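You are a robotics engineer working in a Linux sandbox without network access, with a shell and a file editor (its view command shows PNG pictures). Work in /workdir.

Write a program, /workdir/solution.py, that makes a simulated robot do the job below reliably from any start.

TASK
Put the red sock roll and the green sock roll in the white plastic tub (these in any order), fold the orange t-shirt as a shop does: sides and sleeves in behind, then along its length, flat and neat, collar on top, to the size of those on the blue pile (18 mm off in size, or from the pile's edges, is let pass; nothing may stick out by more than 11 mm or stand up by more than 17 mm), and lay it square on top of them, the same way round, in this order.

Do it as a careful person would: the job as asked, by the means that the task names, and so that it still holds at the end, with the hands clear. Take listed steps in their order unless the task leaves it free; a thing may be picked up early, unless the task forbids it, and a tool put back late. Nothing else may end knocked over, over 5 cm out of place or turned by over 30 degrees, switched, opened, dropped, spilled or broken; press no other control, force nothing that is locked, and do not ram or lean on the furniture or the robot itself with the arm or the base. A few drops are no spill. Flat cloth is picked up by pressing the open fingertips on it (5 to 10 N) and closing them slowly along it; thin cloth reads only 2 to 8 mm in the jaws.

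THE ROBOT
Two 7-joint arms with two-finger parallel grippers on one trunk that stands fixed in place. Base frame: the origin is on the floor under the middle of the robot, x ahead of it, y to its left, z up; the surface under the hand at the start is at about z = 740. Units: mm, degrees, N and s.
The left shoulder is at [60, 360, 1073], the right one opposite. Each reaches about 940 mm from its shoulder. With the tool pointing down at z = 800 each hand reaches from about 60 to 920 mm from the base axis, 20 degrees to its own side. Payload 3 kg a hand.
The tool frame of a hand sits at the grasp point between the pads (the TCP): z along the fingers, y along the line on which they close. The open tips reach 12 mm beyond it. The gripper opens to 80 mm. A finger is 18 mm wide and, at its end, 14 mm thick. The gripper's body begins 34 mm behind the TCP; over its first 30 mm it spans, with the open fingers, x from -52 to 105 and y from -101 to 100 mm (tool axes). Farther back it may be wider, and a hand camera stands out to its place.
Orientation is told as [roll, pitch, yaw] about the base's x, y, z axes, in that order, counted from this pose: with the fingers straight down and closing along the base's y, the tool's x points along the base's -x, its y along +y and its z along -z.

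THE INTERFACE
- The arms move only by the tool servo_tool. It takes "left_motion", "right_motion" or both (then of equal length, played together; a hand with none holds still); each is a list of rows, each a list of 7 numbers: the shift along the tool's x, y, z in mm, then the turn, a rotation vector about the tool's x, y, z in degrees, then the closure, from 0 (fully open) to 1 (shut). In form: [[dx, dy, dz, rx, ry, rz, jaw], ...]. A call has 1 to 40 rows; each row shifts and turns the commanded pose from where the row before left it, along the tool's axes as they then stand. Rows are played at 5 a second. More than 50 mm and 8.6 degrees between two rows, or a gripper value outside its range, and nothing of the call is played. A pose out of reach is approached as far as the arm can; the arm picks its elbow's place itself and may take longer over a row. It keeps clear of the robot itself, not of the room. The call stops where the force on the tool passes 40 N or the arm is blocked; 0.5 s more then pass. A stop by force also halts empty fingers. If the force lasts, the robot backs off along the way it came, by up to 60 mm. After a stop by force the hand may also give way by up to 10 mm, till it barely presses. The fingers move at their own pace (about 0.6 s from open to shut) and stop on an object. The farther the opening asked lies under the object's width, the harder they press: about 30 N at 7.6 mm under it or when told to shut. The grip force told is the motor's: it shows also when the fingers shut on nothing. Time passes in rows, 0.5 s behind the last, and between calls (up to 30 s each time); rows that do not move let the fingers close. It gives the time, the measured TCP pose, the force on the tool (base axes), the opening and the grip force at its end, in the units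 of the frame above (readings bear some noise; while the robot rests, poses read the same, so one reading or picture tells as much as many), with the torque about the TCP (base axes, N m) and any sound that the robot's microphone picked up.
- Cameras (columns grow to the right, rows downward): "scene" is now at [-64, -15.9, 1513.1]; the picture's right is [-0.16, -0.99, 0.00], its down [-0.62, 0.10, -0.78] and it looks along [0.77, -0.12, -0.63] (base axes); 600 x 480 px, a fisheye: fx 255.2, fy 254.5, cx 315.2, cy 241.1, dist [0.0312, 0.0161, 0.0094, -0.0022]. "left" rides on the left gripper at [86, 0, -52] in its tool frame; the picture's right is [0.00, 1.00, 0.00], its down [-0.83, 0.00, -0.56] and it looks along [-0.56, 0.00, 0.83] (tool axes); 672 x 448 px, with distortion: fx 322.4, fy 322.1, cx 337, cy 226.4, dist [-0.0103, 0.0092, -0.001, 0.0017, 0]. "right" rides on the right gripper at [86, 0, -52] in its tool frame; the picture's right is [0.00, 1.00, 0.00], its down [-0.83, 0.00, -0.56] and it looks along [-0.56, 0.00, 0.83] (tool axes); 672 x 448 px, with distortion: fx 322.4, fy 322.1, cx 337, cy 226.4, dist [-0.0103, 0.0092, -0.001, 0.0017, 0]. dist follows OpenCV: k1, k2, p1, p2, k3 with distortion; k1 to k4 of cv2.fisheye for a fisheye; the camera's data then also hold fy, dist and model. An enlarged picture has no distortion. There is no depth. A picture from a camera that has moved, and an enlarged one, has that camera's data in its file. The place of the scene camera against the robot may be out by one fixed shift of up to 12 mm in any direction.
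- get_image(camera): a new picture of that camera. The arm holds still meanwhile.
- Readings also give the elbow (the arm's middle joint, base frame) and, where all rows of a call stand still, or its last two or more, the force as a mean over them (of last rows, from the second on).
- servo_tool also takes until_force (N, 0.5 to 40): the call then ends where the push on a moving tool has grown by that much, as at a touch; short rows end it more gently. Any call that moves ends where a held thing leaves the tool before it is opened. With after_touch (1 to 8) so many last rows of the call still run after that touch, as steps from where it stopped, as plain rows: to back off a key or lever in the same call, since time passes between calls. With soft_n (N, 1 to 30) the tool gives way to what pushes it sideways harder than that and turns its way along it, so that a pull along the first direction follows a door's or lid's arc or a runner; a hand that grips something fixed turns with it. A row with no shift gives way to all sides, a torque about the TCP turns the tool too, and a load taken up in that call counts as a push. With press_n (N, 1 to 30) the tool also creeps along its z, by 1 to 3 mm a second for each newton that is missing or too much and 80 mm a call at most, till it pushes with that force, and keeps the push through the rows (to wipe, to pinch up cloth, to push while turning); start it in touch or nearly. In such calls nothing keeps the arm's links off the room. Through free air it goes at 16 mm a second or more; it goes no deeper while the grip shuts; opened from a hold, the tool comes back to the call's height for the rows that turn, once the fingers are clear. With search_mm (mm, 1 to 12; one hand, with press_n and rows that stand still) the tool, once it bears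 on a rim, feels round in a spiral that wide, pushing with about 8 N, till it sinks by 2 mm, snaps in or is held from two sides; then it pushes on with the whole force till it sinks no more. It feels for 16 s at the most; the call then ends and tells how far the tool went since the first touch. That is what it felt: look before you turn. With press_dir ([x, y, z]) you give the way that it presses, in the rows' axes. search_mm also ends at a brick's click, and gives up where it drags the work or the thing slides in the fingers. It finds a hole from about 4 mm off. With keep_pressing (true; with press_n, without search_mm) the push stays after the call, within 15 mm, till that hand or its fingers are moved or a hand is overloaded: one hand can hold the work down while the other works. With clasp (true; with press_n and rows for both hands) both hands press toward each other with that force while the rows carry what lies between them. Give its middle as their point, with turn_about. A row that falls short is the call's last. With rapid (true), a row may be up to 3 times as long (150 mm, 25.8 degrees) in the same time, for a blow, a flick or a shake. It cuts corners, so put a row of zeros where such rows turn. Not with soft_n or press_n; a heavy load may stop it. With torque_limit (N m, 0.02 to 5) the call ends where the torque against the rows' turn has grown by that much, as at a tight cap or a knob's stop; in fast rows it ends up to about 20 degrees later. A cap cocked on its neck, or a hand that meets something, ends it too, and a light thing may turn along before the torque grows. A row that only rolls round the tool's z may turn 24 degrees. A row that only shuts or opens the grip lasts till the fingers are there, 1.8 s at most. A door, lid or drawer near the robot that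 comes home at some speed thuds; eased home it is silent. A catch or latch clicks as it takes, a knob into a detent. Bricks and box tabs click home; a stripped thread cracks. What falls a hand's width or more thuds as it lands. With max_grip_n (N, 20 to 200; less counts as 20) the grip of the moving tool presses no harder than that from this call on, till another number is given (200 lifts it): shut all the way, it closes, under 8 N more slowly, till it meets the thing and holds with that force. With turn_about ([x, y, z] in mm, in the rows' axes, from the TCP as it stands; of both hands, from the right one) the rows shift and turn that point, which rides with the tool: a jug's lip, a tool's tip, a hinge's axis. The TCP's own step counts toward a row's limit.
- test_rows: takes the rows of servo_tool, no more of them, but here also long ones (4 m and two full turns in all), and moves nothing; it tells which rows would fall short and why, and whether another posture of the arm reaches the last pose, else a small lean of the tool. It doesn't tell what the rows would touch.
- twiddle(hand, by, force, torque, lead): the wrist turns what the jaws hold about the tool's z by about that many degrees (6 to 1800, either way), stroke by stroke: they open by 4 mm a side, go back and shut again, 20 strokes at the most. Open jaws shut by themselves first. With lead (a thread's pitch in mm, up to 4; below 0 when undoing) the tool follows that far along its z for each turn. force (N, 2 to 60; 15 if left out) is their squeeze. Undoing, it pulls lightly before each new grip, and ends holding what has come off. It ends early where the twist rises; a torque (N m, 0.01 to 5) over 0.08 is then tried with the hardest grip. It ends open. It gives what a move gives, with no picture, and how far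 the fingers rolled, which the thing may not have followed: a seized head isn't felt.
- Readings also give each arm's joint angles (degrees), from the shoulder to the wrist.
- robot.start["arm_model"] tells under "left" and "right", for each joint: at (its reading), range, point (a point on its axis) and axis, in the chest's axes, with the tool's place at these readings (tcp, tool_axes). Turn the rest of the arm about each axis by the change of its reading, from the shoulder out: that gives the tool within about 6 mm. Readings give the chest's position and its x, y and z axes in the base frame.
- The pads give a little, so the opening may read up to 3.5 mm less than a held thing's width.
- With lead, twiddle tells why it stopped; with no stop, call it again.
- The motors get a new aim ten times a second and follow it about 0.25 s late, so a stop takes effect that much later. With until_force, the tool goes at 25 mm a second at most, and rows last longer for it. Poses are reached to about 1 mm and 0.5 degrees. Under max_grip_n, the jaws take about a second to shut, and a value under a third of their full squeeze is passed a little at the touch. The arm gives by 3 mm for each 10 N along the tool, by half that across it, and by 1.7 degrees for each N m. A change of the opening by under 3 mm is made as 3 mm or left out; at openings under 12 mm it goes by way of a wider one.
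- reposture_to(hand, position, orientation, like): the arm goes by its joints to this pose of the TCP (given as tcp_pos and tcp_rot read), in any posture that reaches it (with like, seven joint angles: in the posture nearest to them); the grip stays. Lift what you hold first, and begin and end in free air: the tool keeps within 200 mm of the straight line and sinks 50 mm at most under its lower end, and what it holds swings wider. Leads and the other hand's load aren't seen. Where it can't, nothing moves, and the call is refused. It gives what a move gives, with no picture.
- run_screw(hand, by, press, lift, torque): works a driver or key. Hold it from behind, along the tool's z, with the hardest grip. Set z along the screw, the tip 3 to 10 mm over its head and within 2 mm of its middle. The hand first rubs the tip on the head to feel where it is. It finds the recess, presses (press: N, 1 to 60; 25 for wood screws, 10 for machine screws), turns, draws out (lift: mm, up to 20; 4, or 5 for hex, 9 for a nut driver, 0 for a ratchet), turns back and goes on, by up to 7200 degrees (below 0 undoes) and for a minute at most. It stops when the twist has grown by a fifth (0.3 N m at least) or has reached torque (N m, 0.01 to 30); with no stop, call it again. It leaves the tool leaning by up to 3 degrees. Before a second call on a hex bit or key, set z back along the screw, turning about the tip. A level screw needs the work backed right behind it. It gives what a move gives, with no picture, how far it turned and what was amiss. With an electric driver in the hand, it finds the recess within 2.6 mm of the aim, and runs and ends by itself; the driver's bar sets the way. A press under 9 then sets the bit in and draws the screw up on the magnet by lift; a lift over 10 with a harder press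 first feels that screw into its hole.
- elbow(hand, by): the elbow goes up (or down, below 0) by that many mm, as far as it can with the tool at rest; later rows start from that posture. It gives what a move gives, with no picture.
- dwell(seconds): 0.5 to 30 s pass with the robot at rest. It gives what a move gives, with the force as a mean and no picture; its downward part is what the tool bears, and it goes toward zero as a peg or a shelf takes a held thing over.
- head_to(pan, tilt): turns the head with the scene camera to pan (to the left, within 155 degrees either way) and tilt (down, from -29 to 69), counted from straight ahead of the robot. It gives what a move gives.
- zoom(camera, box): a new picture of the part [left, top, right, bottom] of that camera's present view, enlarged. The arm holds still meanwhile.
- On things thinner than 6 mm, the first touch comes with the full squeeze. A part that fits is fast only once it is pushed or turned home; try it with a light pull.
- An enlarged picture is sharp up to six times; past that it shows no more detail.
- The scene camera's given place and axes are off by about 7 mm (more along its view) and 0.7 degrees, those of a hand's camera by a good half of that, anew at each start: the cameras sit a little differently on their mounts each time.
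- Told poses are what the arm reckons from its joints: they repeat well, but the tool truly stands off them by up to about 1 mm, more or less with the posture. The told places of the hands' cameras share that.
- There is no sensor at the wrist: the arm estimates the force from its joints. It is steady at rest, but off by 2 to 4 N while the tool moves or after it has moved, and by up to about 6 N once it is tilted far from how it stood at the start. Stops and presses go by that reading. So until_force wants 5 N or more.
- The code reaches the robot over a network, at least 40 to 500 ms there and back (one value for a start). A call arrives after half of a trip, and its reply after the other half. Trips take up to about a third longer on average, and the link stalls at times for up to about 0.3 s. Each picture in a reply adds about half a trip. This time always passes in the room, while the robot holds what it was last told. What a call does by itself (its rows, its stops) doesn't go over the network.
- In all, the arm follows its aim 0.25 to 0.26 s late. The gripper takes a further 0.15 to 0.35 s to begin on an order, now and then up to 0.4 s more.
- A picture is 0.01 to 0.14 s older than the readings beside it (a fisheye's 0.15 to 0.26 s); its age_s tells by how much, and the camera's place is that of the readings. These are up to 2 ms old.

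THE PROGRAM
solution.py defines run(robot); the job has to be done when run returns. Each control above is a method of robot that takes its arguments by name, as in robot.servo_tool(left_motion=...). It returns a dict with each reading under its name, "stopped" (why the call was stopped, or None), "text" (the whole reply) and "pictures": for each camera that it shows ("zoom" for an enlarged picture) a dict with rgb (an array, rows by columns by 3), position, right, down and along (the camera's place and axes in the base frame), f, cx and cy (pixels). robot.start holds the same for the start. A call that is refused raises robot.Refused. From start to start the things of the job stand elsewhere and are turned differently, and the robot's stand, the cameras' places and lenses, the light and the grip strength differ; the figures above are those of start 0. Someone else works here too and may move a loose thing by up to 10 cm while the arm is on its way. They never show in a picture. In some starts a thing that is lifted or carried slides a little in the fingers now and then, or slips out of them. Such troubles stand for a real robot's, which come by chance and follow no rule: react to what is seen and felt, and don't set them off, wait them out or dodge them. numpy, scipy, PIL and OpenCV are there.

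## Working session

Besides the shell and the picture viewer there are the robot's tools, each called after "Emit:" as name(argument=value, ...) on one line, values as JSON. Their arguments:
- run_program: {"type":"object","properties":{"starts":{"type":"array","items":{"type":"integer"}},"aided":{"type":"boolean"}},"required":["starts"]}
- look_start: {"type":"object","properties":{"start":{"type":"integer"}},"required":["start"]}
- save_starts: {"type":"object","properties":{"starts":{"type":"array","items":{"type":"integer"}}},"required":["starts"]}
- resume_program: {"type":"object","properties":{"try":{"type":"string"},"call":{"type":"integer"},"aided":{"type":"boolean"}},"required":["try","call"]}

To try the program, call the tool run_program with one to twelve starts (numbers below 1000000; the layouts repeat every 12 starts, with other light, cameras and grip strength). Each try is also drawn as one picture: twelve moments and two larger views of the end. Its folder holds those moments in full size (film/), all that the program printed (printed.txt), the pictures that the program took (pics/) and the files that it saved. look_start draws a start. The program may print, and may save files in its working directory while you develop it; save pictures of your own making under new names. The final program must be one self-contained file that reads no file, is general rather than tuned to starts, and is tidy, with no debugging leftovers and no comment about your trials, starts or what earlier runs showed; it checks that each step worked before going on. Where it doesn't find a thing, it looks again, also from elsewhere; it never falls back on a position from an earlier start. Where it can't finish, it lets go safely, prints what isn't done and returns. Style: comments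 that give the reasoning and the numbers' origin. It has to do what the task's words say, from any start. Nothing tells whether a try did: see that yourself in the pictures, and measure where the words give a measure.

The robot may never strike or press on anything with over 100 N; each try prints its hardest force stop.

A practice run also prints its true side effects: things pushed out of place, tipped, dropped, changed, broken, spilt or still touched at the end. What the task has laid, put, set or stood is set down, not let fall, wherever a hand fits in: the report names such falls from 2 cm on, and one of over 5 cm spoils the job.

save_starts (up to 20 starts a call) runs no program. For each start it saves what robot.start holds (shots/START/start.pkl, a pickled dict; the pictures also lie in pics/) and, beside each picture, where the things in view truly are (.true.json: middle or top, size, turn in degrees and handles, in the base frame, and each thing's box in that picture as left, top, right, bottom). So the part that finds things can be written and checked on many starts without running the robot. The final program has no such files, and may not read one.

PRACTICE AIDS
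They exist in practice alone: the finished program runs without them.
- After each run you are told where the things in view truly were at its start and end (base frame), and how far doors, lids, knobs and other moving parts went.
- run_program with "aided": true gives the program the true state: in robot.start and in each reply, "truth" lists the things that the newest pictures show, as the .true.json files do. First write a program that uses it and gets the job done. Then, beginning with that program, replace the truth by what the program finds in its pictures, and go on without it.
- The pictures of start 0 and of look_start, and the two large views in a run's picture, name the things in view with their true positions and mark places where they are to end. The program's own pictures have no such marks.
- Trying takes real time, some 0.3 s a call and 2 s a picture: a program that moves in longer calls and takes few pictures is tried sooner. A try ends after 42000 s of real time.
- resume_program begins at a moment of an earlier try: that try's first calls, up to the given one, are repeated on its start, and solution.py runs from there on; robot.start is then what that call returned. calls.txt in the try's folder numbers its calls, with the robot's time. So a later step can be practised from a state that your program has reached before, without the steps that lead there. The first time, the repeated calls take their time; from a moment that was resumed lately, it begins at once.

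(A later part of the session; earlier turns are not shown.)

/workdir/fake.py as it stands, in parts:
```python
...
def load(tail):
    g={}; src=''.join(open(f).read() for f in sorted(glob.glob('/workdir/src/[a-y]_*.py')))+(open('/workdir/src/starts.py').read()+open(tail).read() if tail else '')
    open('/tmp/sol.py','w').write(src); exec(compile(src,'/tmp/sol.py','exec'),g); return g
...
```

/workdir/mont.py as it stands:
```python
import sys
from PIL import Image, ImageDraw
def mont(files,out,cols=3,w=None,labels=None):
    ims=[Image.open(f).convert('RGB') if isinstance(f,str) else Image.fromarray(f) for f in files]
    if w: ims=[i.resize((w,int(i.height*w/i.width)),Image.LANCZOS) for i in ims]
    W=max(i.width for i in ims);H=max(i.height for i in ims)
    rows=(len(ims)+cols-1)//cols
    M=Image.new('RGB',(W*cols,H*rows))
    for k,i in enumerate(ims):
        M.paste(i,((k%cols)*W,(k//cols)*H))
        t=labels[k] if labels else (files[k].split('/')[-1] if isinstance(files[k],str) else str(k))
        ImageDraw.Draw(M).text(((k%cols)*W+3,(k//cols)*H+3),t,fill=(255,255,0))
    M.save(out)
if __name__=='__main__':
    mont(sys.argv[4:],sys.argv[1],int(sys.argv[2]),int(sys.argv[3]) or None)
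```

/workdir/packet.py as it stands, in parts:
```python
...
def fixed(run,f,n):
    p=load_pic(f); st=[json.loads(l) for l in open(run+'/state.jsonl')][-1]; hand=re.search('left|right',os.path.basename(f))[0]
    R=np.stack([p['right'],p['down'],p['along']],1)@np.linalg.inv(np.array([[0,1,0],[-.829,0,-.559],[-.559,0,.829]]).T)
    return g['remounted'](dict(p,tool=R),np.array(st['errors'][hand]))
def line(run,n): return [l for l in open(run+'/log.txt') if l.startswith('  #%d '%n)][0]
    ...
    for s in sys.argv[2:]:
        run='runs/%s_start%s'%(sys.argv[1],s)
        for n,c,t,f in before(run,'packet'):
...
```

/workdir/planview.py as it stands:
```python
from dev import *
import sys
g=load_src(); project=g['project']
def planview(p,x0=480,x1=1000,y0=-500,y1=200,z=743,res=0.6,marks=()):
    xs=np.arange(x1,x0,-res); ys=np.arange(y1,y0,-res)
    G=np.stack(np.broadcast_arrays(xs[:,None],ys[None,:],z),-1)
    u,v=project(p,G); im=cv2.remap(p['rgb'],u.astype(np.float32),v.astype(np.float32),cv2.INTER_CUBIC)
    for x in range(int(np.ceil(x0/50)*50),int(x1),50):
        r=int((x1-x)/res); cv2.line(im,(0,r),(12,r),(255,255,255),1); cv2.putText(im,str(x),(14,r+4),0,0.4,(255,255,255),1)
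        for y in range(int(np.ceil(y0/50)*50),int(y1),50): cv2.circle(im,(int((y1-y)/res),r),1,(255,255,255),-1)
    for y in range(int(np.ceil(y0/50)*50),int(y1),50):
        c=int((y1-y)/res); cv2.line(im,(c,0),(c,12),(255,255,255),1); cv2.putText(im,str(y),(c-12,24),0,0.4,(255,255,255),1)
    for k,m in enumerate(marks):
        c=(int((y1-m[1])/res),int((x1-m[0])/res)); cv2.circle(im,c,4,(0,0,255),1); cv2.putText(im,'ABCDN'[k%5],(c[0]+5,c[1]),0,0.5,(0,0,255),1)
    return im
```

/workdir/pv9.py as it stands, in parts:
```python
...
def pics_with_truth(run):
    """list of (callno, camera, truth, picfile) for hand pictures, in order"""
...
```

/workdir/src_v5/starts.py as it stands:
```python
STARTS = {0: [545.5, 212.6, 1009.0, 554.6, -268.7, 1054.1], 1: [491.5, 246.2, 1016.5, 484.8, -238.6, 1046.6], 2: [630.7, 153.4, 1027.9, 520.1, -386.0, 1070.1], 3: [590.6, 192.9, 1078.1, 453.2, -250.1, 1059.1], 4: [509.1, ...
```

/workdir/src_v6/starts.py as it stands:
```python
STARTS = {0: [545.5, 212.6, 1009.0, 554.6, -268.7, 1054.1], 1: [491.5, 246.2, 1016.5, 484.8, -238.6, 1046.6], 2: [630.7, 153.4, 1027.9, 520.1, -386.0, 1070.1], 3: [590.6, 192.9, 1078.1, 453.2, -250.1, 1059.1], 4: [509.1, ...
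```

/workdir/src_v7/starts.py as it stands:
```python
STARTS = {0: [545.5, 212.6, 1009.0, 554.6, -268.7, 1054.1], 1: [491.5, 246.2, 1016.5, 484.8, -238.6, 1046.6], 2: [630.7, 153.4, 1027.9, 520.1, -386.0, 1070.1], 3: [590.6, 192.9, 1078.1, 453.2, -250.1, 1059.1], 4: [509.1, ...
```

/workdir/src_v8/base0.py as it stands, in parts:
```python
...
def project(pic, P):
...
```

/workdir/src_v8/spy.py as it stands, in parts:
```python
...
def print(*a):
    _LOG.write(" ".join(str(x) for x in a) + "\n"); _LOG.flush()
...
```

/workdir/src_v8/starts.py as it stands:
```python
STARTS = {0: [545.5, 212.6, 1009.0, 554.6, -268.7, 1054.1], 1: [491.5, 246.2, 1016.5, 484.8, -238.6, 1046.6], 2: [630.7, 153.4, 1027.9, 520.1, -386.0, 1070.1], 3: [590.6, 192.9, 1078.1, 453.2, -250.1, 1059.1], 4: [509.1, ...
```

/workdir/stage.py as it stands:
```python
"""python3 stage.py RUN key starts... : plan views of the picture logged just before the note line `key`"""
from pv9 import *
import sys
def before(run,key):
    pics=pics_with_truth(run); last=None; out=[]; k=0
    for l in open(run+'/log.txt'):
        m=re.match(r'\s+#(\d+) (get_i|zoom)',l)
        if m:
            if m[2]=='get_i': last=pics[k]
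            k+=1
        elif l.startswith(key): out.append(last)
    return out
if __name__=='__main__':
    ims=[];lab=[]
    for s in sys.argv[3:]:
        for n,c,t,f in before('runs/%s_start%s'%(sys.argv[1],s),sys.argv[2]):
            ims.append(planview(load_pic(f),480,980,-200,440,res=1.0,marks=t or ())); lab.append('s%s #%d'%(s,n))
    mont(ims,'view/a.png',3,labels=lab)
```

View /workdir/view/a.png

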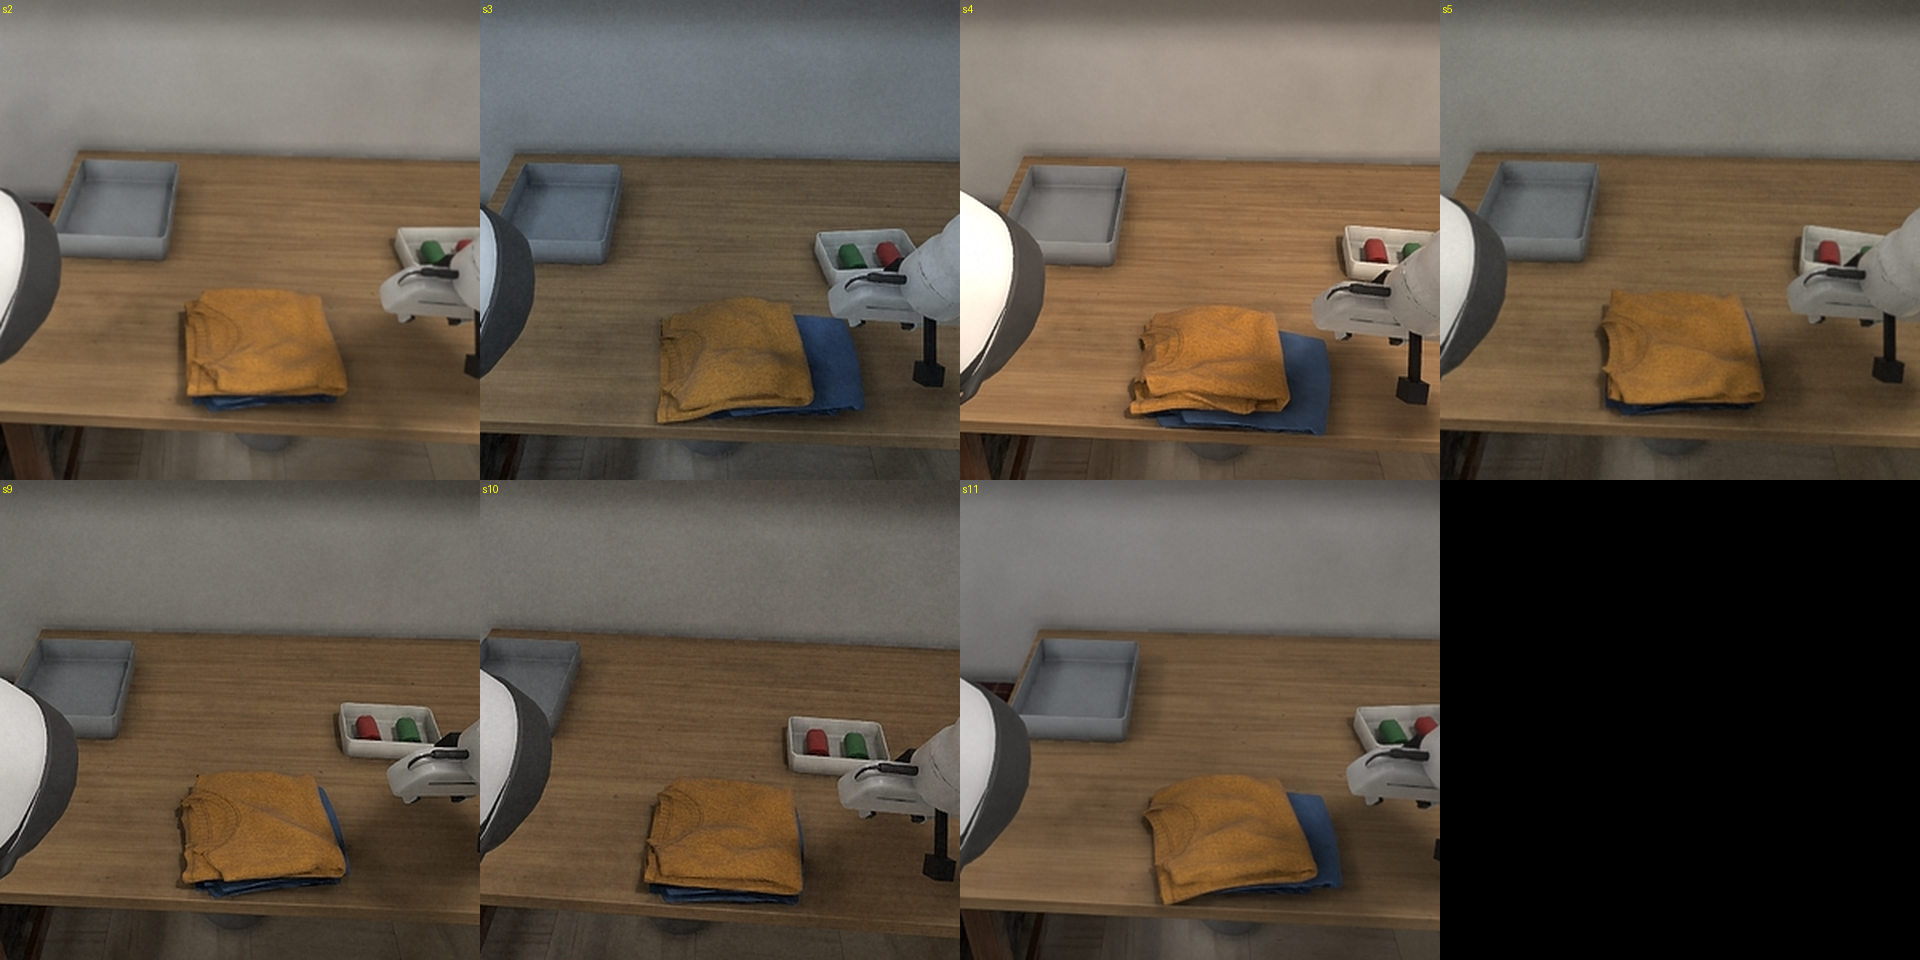

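```bash
cd /workdir && cat pv9.py dev.py | head -60; ls runs/020_start2/pics | tail -30; grep -n -B8 "^sides" runs/020_start2/log.txt | cut -c1-150; cat shots/0/*.true.json 2>/dev/null | head -c 1500; ls shots | head
```

```text
from planview import *
from mont import mont
import re,glob,ast
def pics_with_truth(run):
    """list of (callno, camera, truth, picfile) for hand pictures, in order"""
    files=sorted(f for f in glob.glob(run+'/pics/*.png') if not os.path.basename(f).startswith('000'))
    out=[];k=0
    for l in open(run+'/log.txt'):
        m=re.match(r'\s+#(\d+) (get_i|zoom)\S* \S+ w=\d+ (\w+)(?:.*?( TRUTH (\[.*?\]\])))?',l)
        if m:
            out.append((int(m[1]),m[3] if m[2]!='zoom' else 'zoom',ast.literal_eval(m[5]) if m[5] else None,files[k])); k+=1
    return out
if __name__=='__main__':
    ims=[];lab=[]
    for s in (0,1,2,4,5,6,8,9):
        for n,c,t,f in pics_with_truth('runs/009_start%d'%s):
            if c=='left' and t and 850<max(p[2] for p in t)<920:
                ims.append(planview(load_pic(f),520,860,-300,200,res=0.8,marks=t)); lab.append('%d #%d'%(s,n)); break
    mont(ims,'view/a.png',3,labels=lab)
import json, glob, os, pickle, numpy as np, cv2
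from PIL import Image
def load_src(*names):
    g={}
    fs=sorted(glob.glob('/workdir/src/[a-y]_*.py'))
    exec(compile(''.join(open(f).read() for f in fs),'sol','exec'),g)
    return g
def load_pic(path):
    path=path.replace('.png','').replace('.json','')
    p=json.load(open(path+'.json'))
    for k in ('position','right','down','along'): p[k]=np.array(p[k],float)
    p['rgb']=np.array(Image.open(path+'.png').convert('RGB'))
    return p
111_left.json
111_left.png
120_left.json
120_left.png
126_left.json
126_left.png
129_left.json
129_left.png
141_left.json
141_left.png
143_left.json
143_left.png
145_left.json
145_left.png
148_right.json
148_right.png
155_right.json
155_right.png
162_right.json
162_right.png
169_right.json
169_right.png
175_right.json
175_right.png
182_right.json
182_right.png
184_left.json
184_left.png
197_zoom.json
197_zoom.png
118-  #108 servo t=287.9(+1.5) w=6280 3r  L[766 455 907][  0   0 162] w56.0 F[2 2 1] e[ 313  461 1253] R[556 174 905][  3 -29  10] w56.0 F[ 1 -2 -1] e
119-  #109 servo t=294.0(+6.1) w=6302 24r  L[ 673  242 1115][ 0 10  0] w78.0 F[2 1 2] e[ 239  339 1345] R[ 501 -539 1042][0 0 0] w80.0 F[2 0 0] e[  52
120-  #110 get_i t=294.0(+0.0) w=6305 left TRUTH [[606, 344, 757], [689, 343, 747], [631, 226, 754], [596, 225, 749], [658, 343, 747]] top 782 open 0.
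121-packet [[659.9 234.6] 91.6 240x230] [-115.0, -99.0] [114.0, 107.0] [229.0, 207.0] [[-116.0, 110.0], [-117.0, 119.0], [-120.0, 110.0], [-116.0, 120
122-  #111 servo t=296.9(+2.9) w=6312 7r  L[504 235 842][  0 -22   0] w78.0 F[ 2 -2  1] e[ 204  295 1359] 
123-  #112 get_i t=296.9(+0.0) w=6314 left TRUTH [[606, 344, 757], [689, 343, 747], [631, 226, 754], [596, 225, 749], [658, 343, 747]] top 782 open 0.
124-  #113 servo t=300.6(+3.7) w=6322 12r  L[660 440 840][  0 -25 -90] w78.0 F[ 2 -1  0] e[ 239  585 1228] 
125-  #114 get_i t=300.6(+0.0) w=6324 left TRUTH [[606, 344, 757], [689, 343, 747], [631, 226, 754], [596, 225, 749], [658, 343, 747]] top 782 open 0.
126:sides
0
1
10
11
12
13
14
15
16
17
```

```bash
cd /workdir && cat > hmap.py <<'E'
"""python3 hmap.py RUN starts... : height map of the packet by plane sweep over the top view and the two side views"""
from packet import *
def sweep(pics,x0,x1,y0,y1,zs,res=1.0,win=13):
    xs=np.arange(x1,x0,-res); ys=np.arange(y1,y0,-res); S=[]
    L=[np.log(p['rgb'].astype(np.float32).mean(2)+3) for p in pics]
    for z in zs:
        G=np.stack(np.broadcast_arrays(xs[:,None],ys[None,:],z),-1); W=[]
        for p,l in zip(pics,L):
            u,v=project(p,G); im=cv2.remap(l,u.astype(np.float32),v.astype(np.float32),cv2.INTER_LINEAR)
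            im=cv2.GaussianBlur(im,(0,0),0.9)-cv2.GaussianBlur(im,(0,0),3.0); im=np.clip(im,-0.04,0.04)
            W.append(im/np.sqrt(cv2.GaussianBlur(im*im,(0,0),win/2)+1e-7))
        S.append(sum(cv2.GaussianBlur(W[a]*W[b],(0,0),win/2) for a in range(len(W)) for b in range(a)))
    S=np.array(S); return np.array(zs)[S.argmax(0)],S.max(0)
if __name__=='__main__':
    ims=[];lab=[]
    for s in sys.argv[2:]:
        run='runs/%s_start%s'%(sys.argv[1],s); P=pics_with_truth(run); b=before(run,'packet')[0]; k=P.index(b)
        pics=[fixed(run,f,n) for n,c,t,f in P[k:k+3]]
        H,Q=sweep(pics,520,800,100,400,np.arange(736,796,1.0))
        ims.append(planview(pics[0],520,800,100,400,z=758,res=1.0)); lab.append('s'+s)
        ims.append(cv2.applyColorMap(((H-740).clip(0,50)*5.1).astype(np.uint8),cv2.COLORMAP_JET)[...,::-1].copy()); 
        inner=H[45:-45,50:-50]-740; lab.append('pct '+str(np.percentile(inner,[10,50,75,90,99]).round()))
        print(s,lab[-1],np.median(Q[45:-45,50:-50]))
    mont(ims,'view/a.png',4,w=450,labels=lab)
E
python3 hmap.py 020 1 2 3 5 9 11
```

```text
1 pct [ 6. 24. 33. 46. 55.] 0.6825599
2 pct [ 7. 24. 32. 44. 54.] 0.7717362
3 pct [ 5. 24. 35. 45. 55.] 0.762246
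5 pct [10. 28. 35. 46. 55.] 0.6470711
9 pct [ 1. 25. 39. 50. 55.] 0.5677135
11 pct [ 9. 25. 31. 45. 55.] 0.8008526
```

View /workdir/view/a.png

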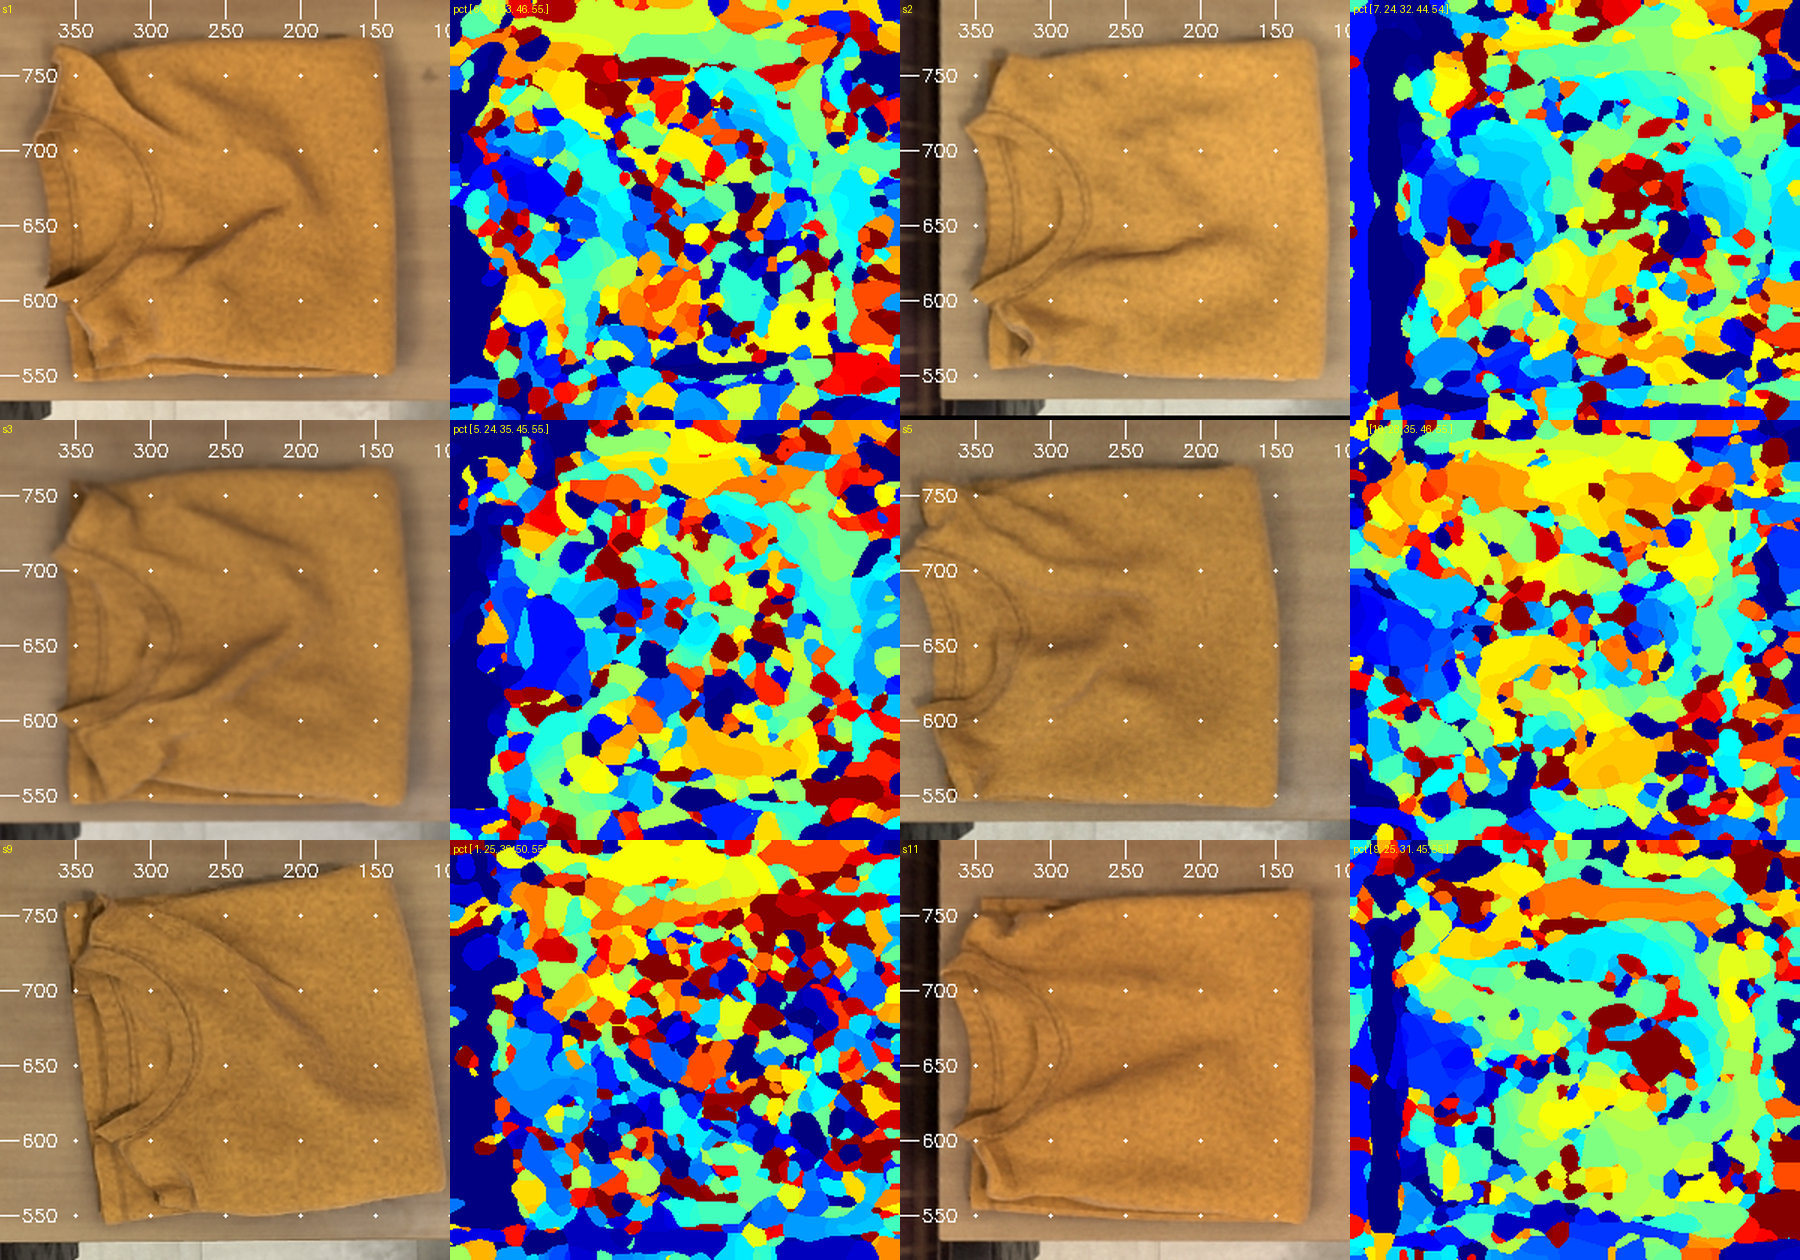

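```bash
cd /workdir && python3 - <<'E'
from packet import *
ims=[];lab=[]
for s in (2,3,5,9,10,11):
    run='runs/020_start%d'%s; P=pics_with_truth(run); b=before(run,'packet')[0]; k=P.index(b)
    for n,c,t,f in P[k+1:k+3]:
        ims.append(np.array(Image.open(f).convert('RGB').crop((130,40,545,300)).resize((622,390),Image.LANCZOS))); lab.append('s%d %s'%(s,re.search(r'top \d+',line(run,n))[0]))
mont(ims,'view/a.png',3,labels=lab)
E
```

```text
(no output)
```

View /workdir/view/a.png

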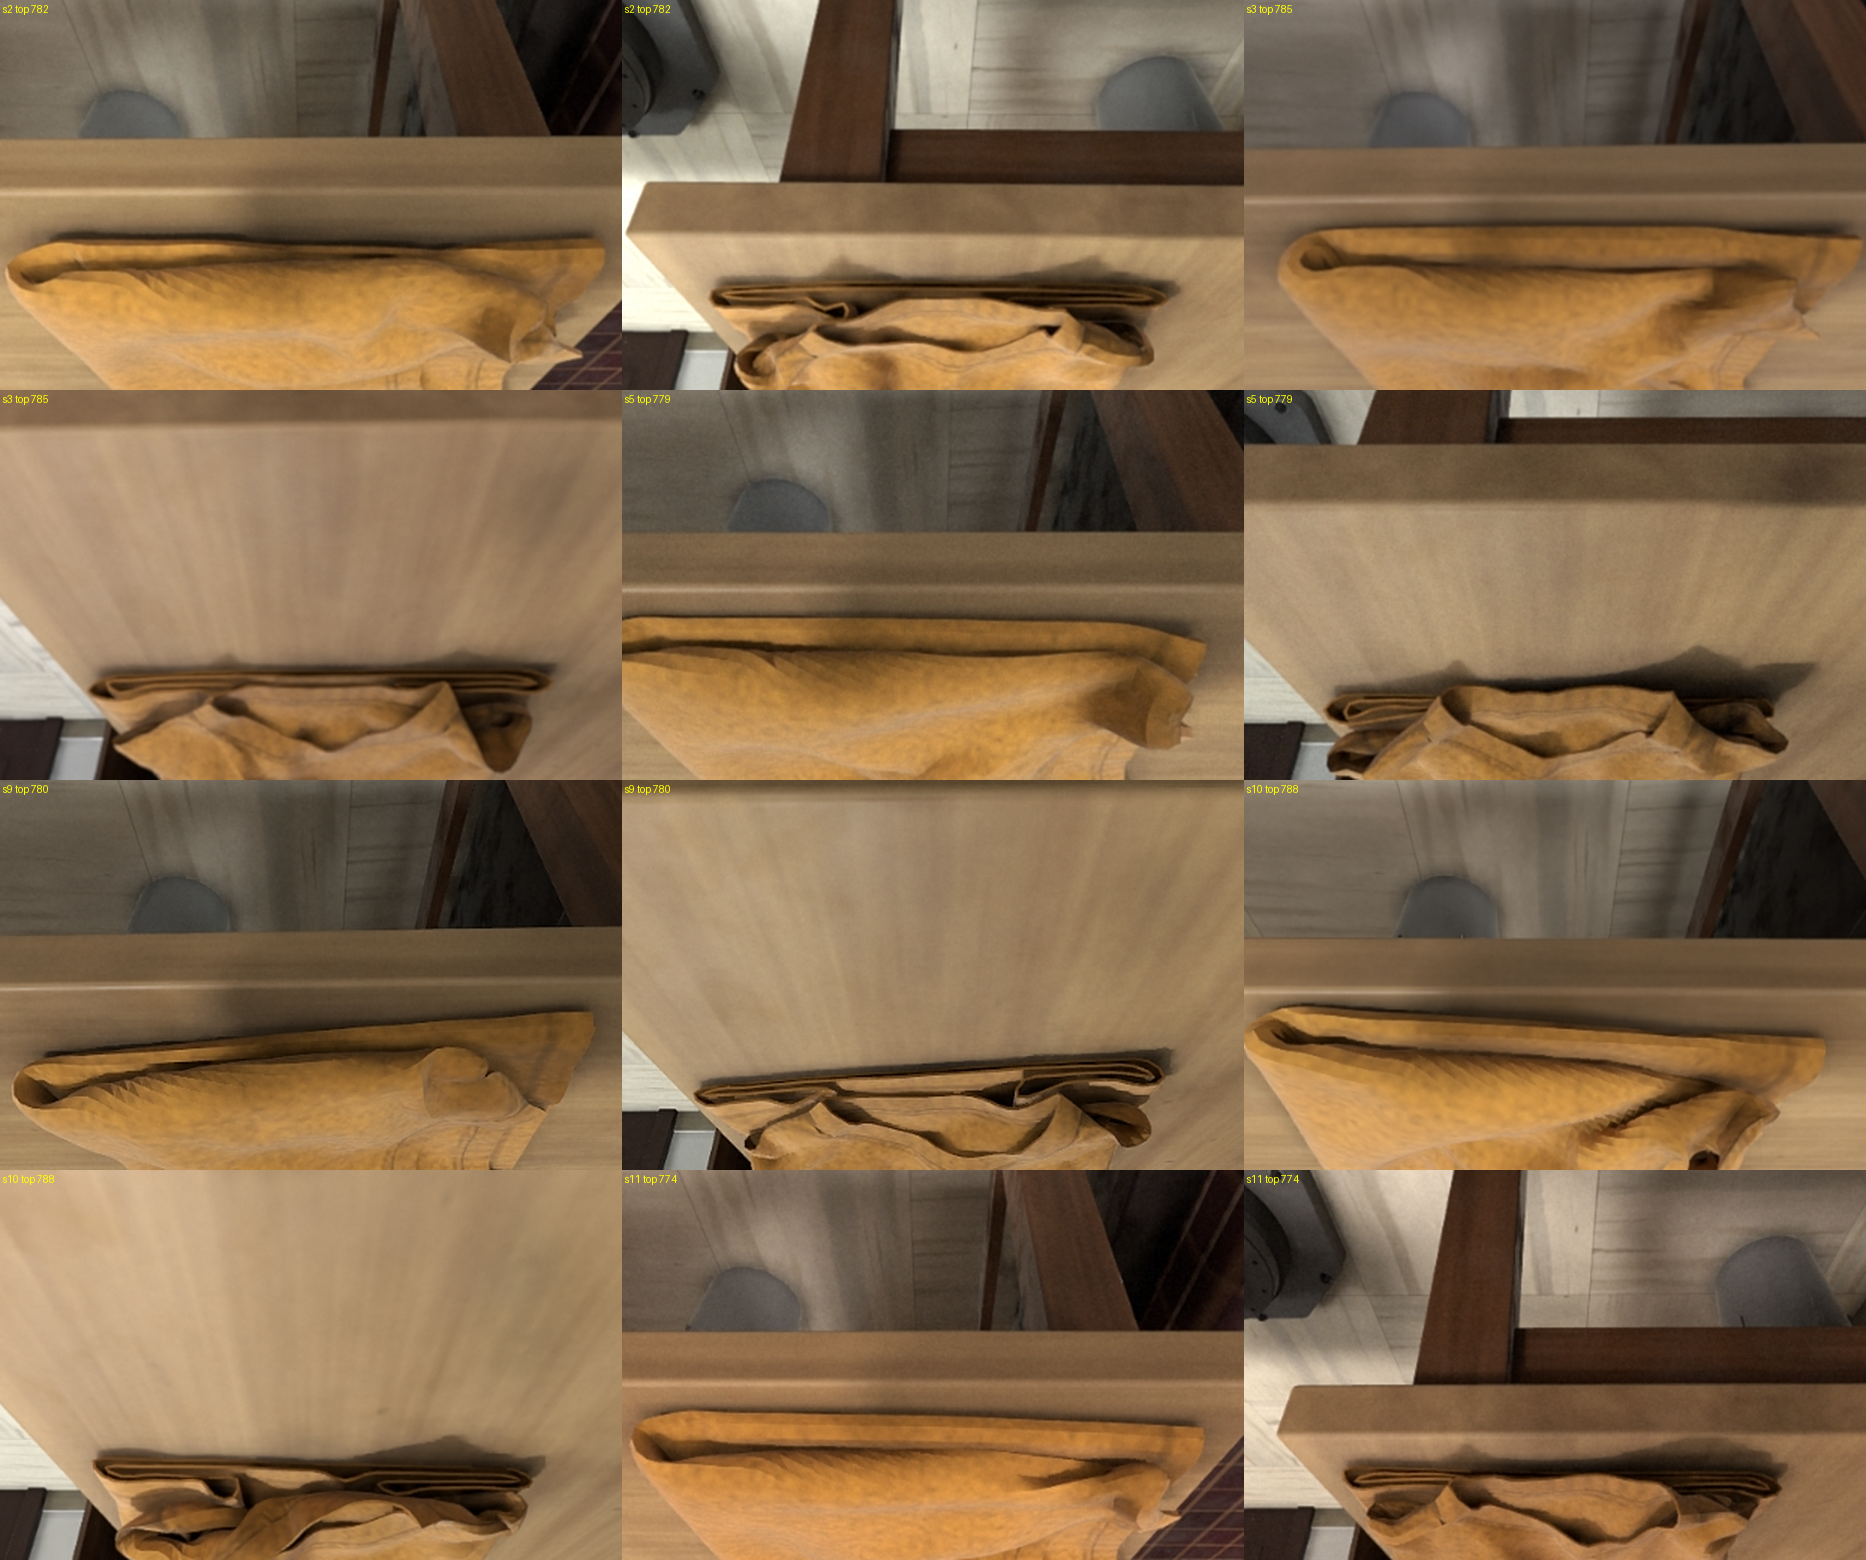

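```bash
cd /workdir && python3 - <<'E'
import json,glob
for f in glob.glob('shots/0/pics/*scene*.true.json')+glob.glob('shots/0/*scene*.true.json'):
    for t in (lambda j:j if isinstance(j,list) else j.get('things',[j]))(json.load(open(f))): print(json.dumps(t)[:700])
E
cat runs/020_start1/printed.txt | head -30; ls sim; cat kin.py | head -60; cat fake.py | head -90
```

```text
{"name": "red sock roll", "centre": [627.0, -194.0, 762.0], "size": [64.0, 53.0, 45.0], "yaw": -79.0, "tilt": 0, "foot_top_z": [740.0, 785.0], "box": [325, 269, 343, 283]}
{"name": "tub", "top": [941.0, -318.0, 744.0], "size": [174.0, 119.0], "yaw": -84.0}
{"name": "green sock roll", "centre": [760.0, -197.0, 762.0], "size": [64.0, 53.0, 45.0], "yaw": -99.0, "tilt": 0, "foot_top_z": [740.0, 785.0], "box": [320, 250, 336, 259]}
{"name": "orange t-shirt", "centre": [735.0, 362.0, 769.0], "corners": [[647.0, 482.0, 748.0], [609.0, 359.0, 761.0], [800.0, 261.0, 756.0], [847.0, 357.0, 759.0]], "top_z": 828.0, "own_corners": [[723.0, 277.0, 746.0], [768.0, 355.0, 758.0], [633.0, 356.0, 745.0], [806.0, 336.0, 745.0]], "lies_open": 0.19, "neck": [659.0, 440.0, 747.0], "box": [173, 249, 225, 293]}
{"name": "folded blue t-shirt", "centre": [698.0, -389.0, 771.0], "size": [215.0, 244.0, 21.0], "yaw": -75.0, "tilt": 0, "foot_top_z": [761.0, 781.0], "box": [343, 239, 405, 281]}
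{"name": "grey laundry basket", "centre": [733.0, 370.0, 770.0], "size": [230.0, 305.0, 60.0], "yaw": -99.0, "tilt": 0, "foot_top_z": [740.0, 800.0], "box": [161, 245, 235, 303]}
{"name": "folded blue t-shirt", "centre": [705.0, -393.0, 750.0], "size": [215.0, 244.0, 21.0], "yaw": -77.0, "tilt": 0, "foot_top_z": [740.0, 761.0], "box": [344, 253, 404, 282]}
cloth.py
e1.py
e2.py
e3.py
e4.py
join.py
"""offline arm model for choosing poses"""
import pickle, numpy as np
from scipy.spatial.transform import Rotation as Rot
M = pickle.load(open('/workdir/shots/0/start.pkl','rb'))['arm_model']
DOWN = np.diag([-1.0, 1.0, -1.0])
def att(r=0,p=0,y=0): return Rot.from_euler('xyz',[r,p,y],degrees=True).as_matrix()@DOWN
def rod(a,t):
    K=np.array([[0,-a[2],a[1]],[a[2],0,-a[0]],[-a[1],a[0],0]]);return np.eye(3)+np.sin(t)*K+(1-np.cos(t))*K@K
def fk(h,q):
    m=M[h];R=np.eye(3);t=np.array([0,0,1073.]);P=[];A=[]
    for i in range(7):
        a=np.array(m['axis'][i]);a/=np.linalg.norm(a);p=np.array(m['point'][i])
        P.append(R@p+t);A.append(R@a)
        S=rod(a,np.radians(q[i]-m['at'][i]));t=t+R@(p-S@p);R=R@S
    return R@np.array(m['tcp'])+t,R@np.array(m['tool_axes']).T,np.array(P),np.array(A)
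def ik(h,p,R,q=None,it=60):
    m=M[h];q=np.array(m['at'] if q is None else q,float);lo,hi=np.array(m['range']).T
    home=np.array([0,10,0,115,0,65,q[6]])
    for k in range(it):
        x,S,P,A=fk(h,q);e=np.r_[(p-x)/300,Rot.from_matrix(R@S.T).as_rotvec()]
        J=np.vstack([np.cross(A,x-P).T/300,A.T]);Ji=J.T@np.linalg.inv(J@J.T+1e-3*np.eye(6))
        n=np.linalg.norm(e);e=e*min(1,0.4/(n+1e-9))
        d=np.degrees(Ji@e)
        if k<it-15: d+=(np.eye(7)-Ji@J)@(0.1*(home-q)*np.array([.2,0,1,0,.3,0,0])+np.maximum(0,lo+20-q)*.5-np.maximum(0,q-hi+20)*.5)
        q=np.clip(q+d,lo,hi)
    x,S,P,A=fk(h,q)
    return q,np.linalg.norm(p-x),np.degrees(np.linalg.norm(Rot.from_matrix(R@S.T).as_rotvec())),P
def show(h,p,rpy,q=None):
    R=att(*rpy) if len(np.shape(rpy))==1 else rpy
    q,e,a,P=ik(h,np.array(p,float),R,q)
    print(h,p,rpy if len(np.shape(rpy))==1 else '','q',np.round(q).astype(int),'err %.0f %.0f'%(e,a),'elbow',np.round(P[3]),'wrist',np.round(P[4]),'d %.0f'%np.linalg.norm(P[4]-P[0]))
    return q
"""kinematic stand-in for the robot, with drawn pictures: checks code paths and reach only"""
import sys, glob, pickle, numpy as np, cv2, kin
from scipy.spatial.transform import Rotation as Rot
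from layouts import L
def load(tail):
    g={}; src=''.join(open(f).read() for f in sorted(glob.glob('/workdir/src/[a-y]_*.py')))+(open('/workdir/src/starts.py').read()+open(tail).read() if tail else '')
    open('/tmp/sol.py','w').write(src); exec(compile(src,'/tmp/sol.py','exec'),g); return g
DOWN=np.diag([-1.,1,-1])
class Fake:
    class Refused(Exception): pass
    def __init__(s,g,n,ik=True):
        s.g=g; s.start=pickle.load(open(f'/workdir/shots/{n}/start.pkl','rb')); s.ik=ik
        s.p={h:np.array(s.start[h+'_tcp_pos'],float) for h in('left','right')}; s.R={h:DOWN.copy() for h in s.p}; s.w={h:80. for h in s.p}; s.q={h:None for h in s.p}
        B=g['Box']; l=dict(L[n]); l.setdefault('pile',(678,-334,-90))
        s.box={'pile':B(l['pile'][:2],l['pile'][2]+90,226,205,781),'basket':B(l['basket'][:2],l['basket'][2]+90,310,234,800),'tub':B(l['tub'][:2],l['tub'][2],182,129,785)}
        s.edge=l['pile'][1]+910; s.shirt=s.box['basket'].middle+np.array([[-90,-70],[90,-70],[90,70],[-90,70]]); s.z=780; s.t=0; s.grip=4.0
    def reply(s):
        r={'stopped':None,'text':'','time':s.t}
        for h in s.p:
            r[h+'_tcp_pos']=s.p[h].copy(); r[h+'_tcp_rot']=Rot.from_matrix(s.R[h]@DOWN).as_euler('xyz',degrees=True); r[h+'_width']=s.w[h]; r[h+'_ft_force']=[0,0,0]; r[h+'_elbow']=[0,0,0]
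        return r
    def servo_tool(s,left_motion=None,right_motion=None,**k):
        M={h:m for h,m in(('left',left_motion),('right',right_motion)) if m}; n=len(next(iter(M.values()))); assert n<=40 and all(len(m)==n for m in M.values())
        for i in range(n):
            for h,m in M.items():
                r=np.array(m[i]); assert np.linalg.norm(r[:3])<=50 and np.linalg.norm(r[3:6])<=8.6,(h,r)
                s.p[h]=s.p[h]+s.R[h]@r[:3]; s.R[h]=s.R[h]@Rot.from_rotvec(r[3:6],degrees=True).as_matrix(); s.w[h]=max(80*(1-r[6]),s.grip)
                if s.ik and np.abs(r[:6]).max()>0.01:
                    s.q[h],e,a,_=kin.ik(h,s.p[h],s.R[h],s.q[h],it=22)
                    if e>3 or a>2: print('  !! IK',h,np.round(s.p[h]),np.round(Rot.from_matrix(s.R[h]@DOWN).as_euler('xyz',degrees=True)),'err %.0f %.0f'%(e,a),np.round(s.q[h]))
                P=s.p[h]+s.g['BODY']@s.R[h].T
                c=min([P[P[:,0]>520,2].min(initial=999)-740]+[np.maximum(b.gap(P),P[:,2]-b.top).min() for b in s.box.values()])
                if c<3: print('  !! body',h,np.round(s.p[h]),'%.0f'%c)
            d=np.linalg.norm(s.p['left']-s.p['right'])
            if d<250 and not getattr(s,'close',0): print('  !! hands %.0f'%d,np.round(s.p['left']),np.round(s.p['right']))
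        s.t+=n*0.2+1.0
        return s.reply()
    def elbow(s,**k): return s.reply()
    def reposture_to(s,**k): return s.reply()
    def get_image(s,camera):
        R=s.R[camera]; pic=dict(position=s.p[camera]+R@[86,0,-52],right=R@[0,1,0],down=R@[-.829,0,-.559],along=R@[-.559,0,.829],f=322.,cx=337.,cy=226.)
        im=np.full((448,672,3),60,np.uint8)
        def poly(P,z,c):
            P=np.asarray(P,float); P=np.vstack([np.linspace(a,b,12) for a,b in zip(P,np.roll(P,-1,0))]); Q=np.c_[P,np.full(len(P),z)]
            Q=Q[(Q-pic['position'])@pic['along']>20]
            if len(Q)>2: cv2.fillPoly(im,[np.round(np.clip(np.stack(s.g['project'](pic,Q),1),-5000,5000)*16).astype(np.int32)],c,cv2.LINE_AA,4)
        poly([[530,s.edge],[1370,s.edge],[1370,s.edge-1200],[530,s.edge-1200]],740,(160,128,92))
        for n,c in(('pile',(70,92,122)),('basket',(130,128,120)),('tub',(190,188,176))):
            for z in np.linspace(745,s.box[n].top,5): poly(s.box[n].corners(),z,c)
        poly(s.shirt,s.z,(210,143,66)); pic['rgb']=im; s.last=im
        return dict(s.reply(),pictures={camera:pic})
def stage(g,f):
    half=g['NECK']+g['SHOULDER']+g['CUFF']+[(187,200),(180,260),(180,g['LENGTH'])]; full=np.array(half+g['mirrored'](half),float); Lie=g['Lie']
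    def after(name,fn,before=None):
        old=g[name]
        def new(*a,**k):
            print('>>',name,'t=%.0f'%f.t)
            if before: before(*a)
            r=old(*a,**k); fn(*a); return r
        g[name]=new
    def put(P,z=743): f.shirt=P; f.z=z
    g['mount_errors']=lambda p:{h:np.zeros(6) for h in f.p}; g['put_socks_away']=lambda c:c.find('tub','right')
    y=f.box['basket'].middle[1]-117
    oc=g['carry']
    def carry(cell,*l,**k):
        if f.z==780: put(np.array([[650,y-330],[740,y-200],[700,y-60],[580,y-100]]))
        return oc(cell,*l,**k)
    g['carry']=carry
    after('take_end',lambda *a:0,lambda *a:put(np.array([[690,130],[700,-50],[600,-200],[590,0]])))
    after('lay_diagonal',lambda c,y:put(Lie((612,y-142),38).at(full)))
    after('spread',lambda c,lead,fur:put(Lie((745,c.lane-257),88).at(np.clip(full,(-999,0),(130,999))) if lead else Lie((808,c.lane-250),95).at(np.clip(full,(-999,0),(107,999)))))
    after('fold_near_side',lambda c,*a:put(Lie((653,c.hem-485),90).at(np.clip(full,(-105,0),(105,999)))))
    after('fold_in_half',lambda c:(put(g['Box']((653,c.hem-118),90,236,206,0).corners(),754),setattr(f,'close',0)),lambda *a:setattr(f,'close',1))
    after('draw_onto_pile',lambda *a:(put(f.box['pile'].corners(),795),setattr(f,'close',0)),lambda *a:setattr(f,'close',1))
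    g['Sight'].ring=lambda s,lie:0.08 if lie.turn<92 else 0.0; g['peek']=lambda *a:0
    sl=g['Cell'].push
    def push(self,name,hand,contact,places):
        goal=places[-1]; print('>> push',name,np.round(goal.middle),'%.0f'%goal.turn,'t=%.0f'%f.t); full=name; name=name.split()[-1]
        keep=f.box.pop(name); fd=self.find
        def find(*a): 
            if name=='pile' and f.z>790: f.shirt=keep.moved(goal.middle,goal.turn).corners()
            f.box[name]=keep.moved(goal.middle,goal.turn); del self.find; return fd(*a)
        self.find=find; return sl(self,full,hand,contact,places)
    g['Cell'].push=push
if __name__=='__main__':
    np.set_printoptions(precision=1,suppress=True,linewidth=200)
    for n in map(int,sys.argv[2:]):
        print('=====',n); g=load(sys.argv[1] if sys.argv[1]!='-' else None); f=Fake(g,n); stage(g,f)
        try: g['run'](f)
        except KeyError as e: print('KeyError',e); cv2.imwrite('/workdir/view/m.png',f.last[...,::-1])
```

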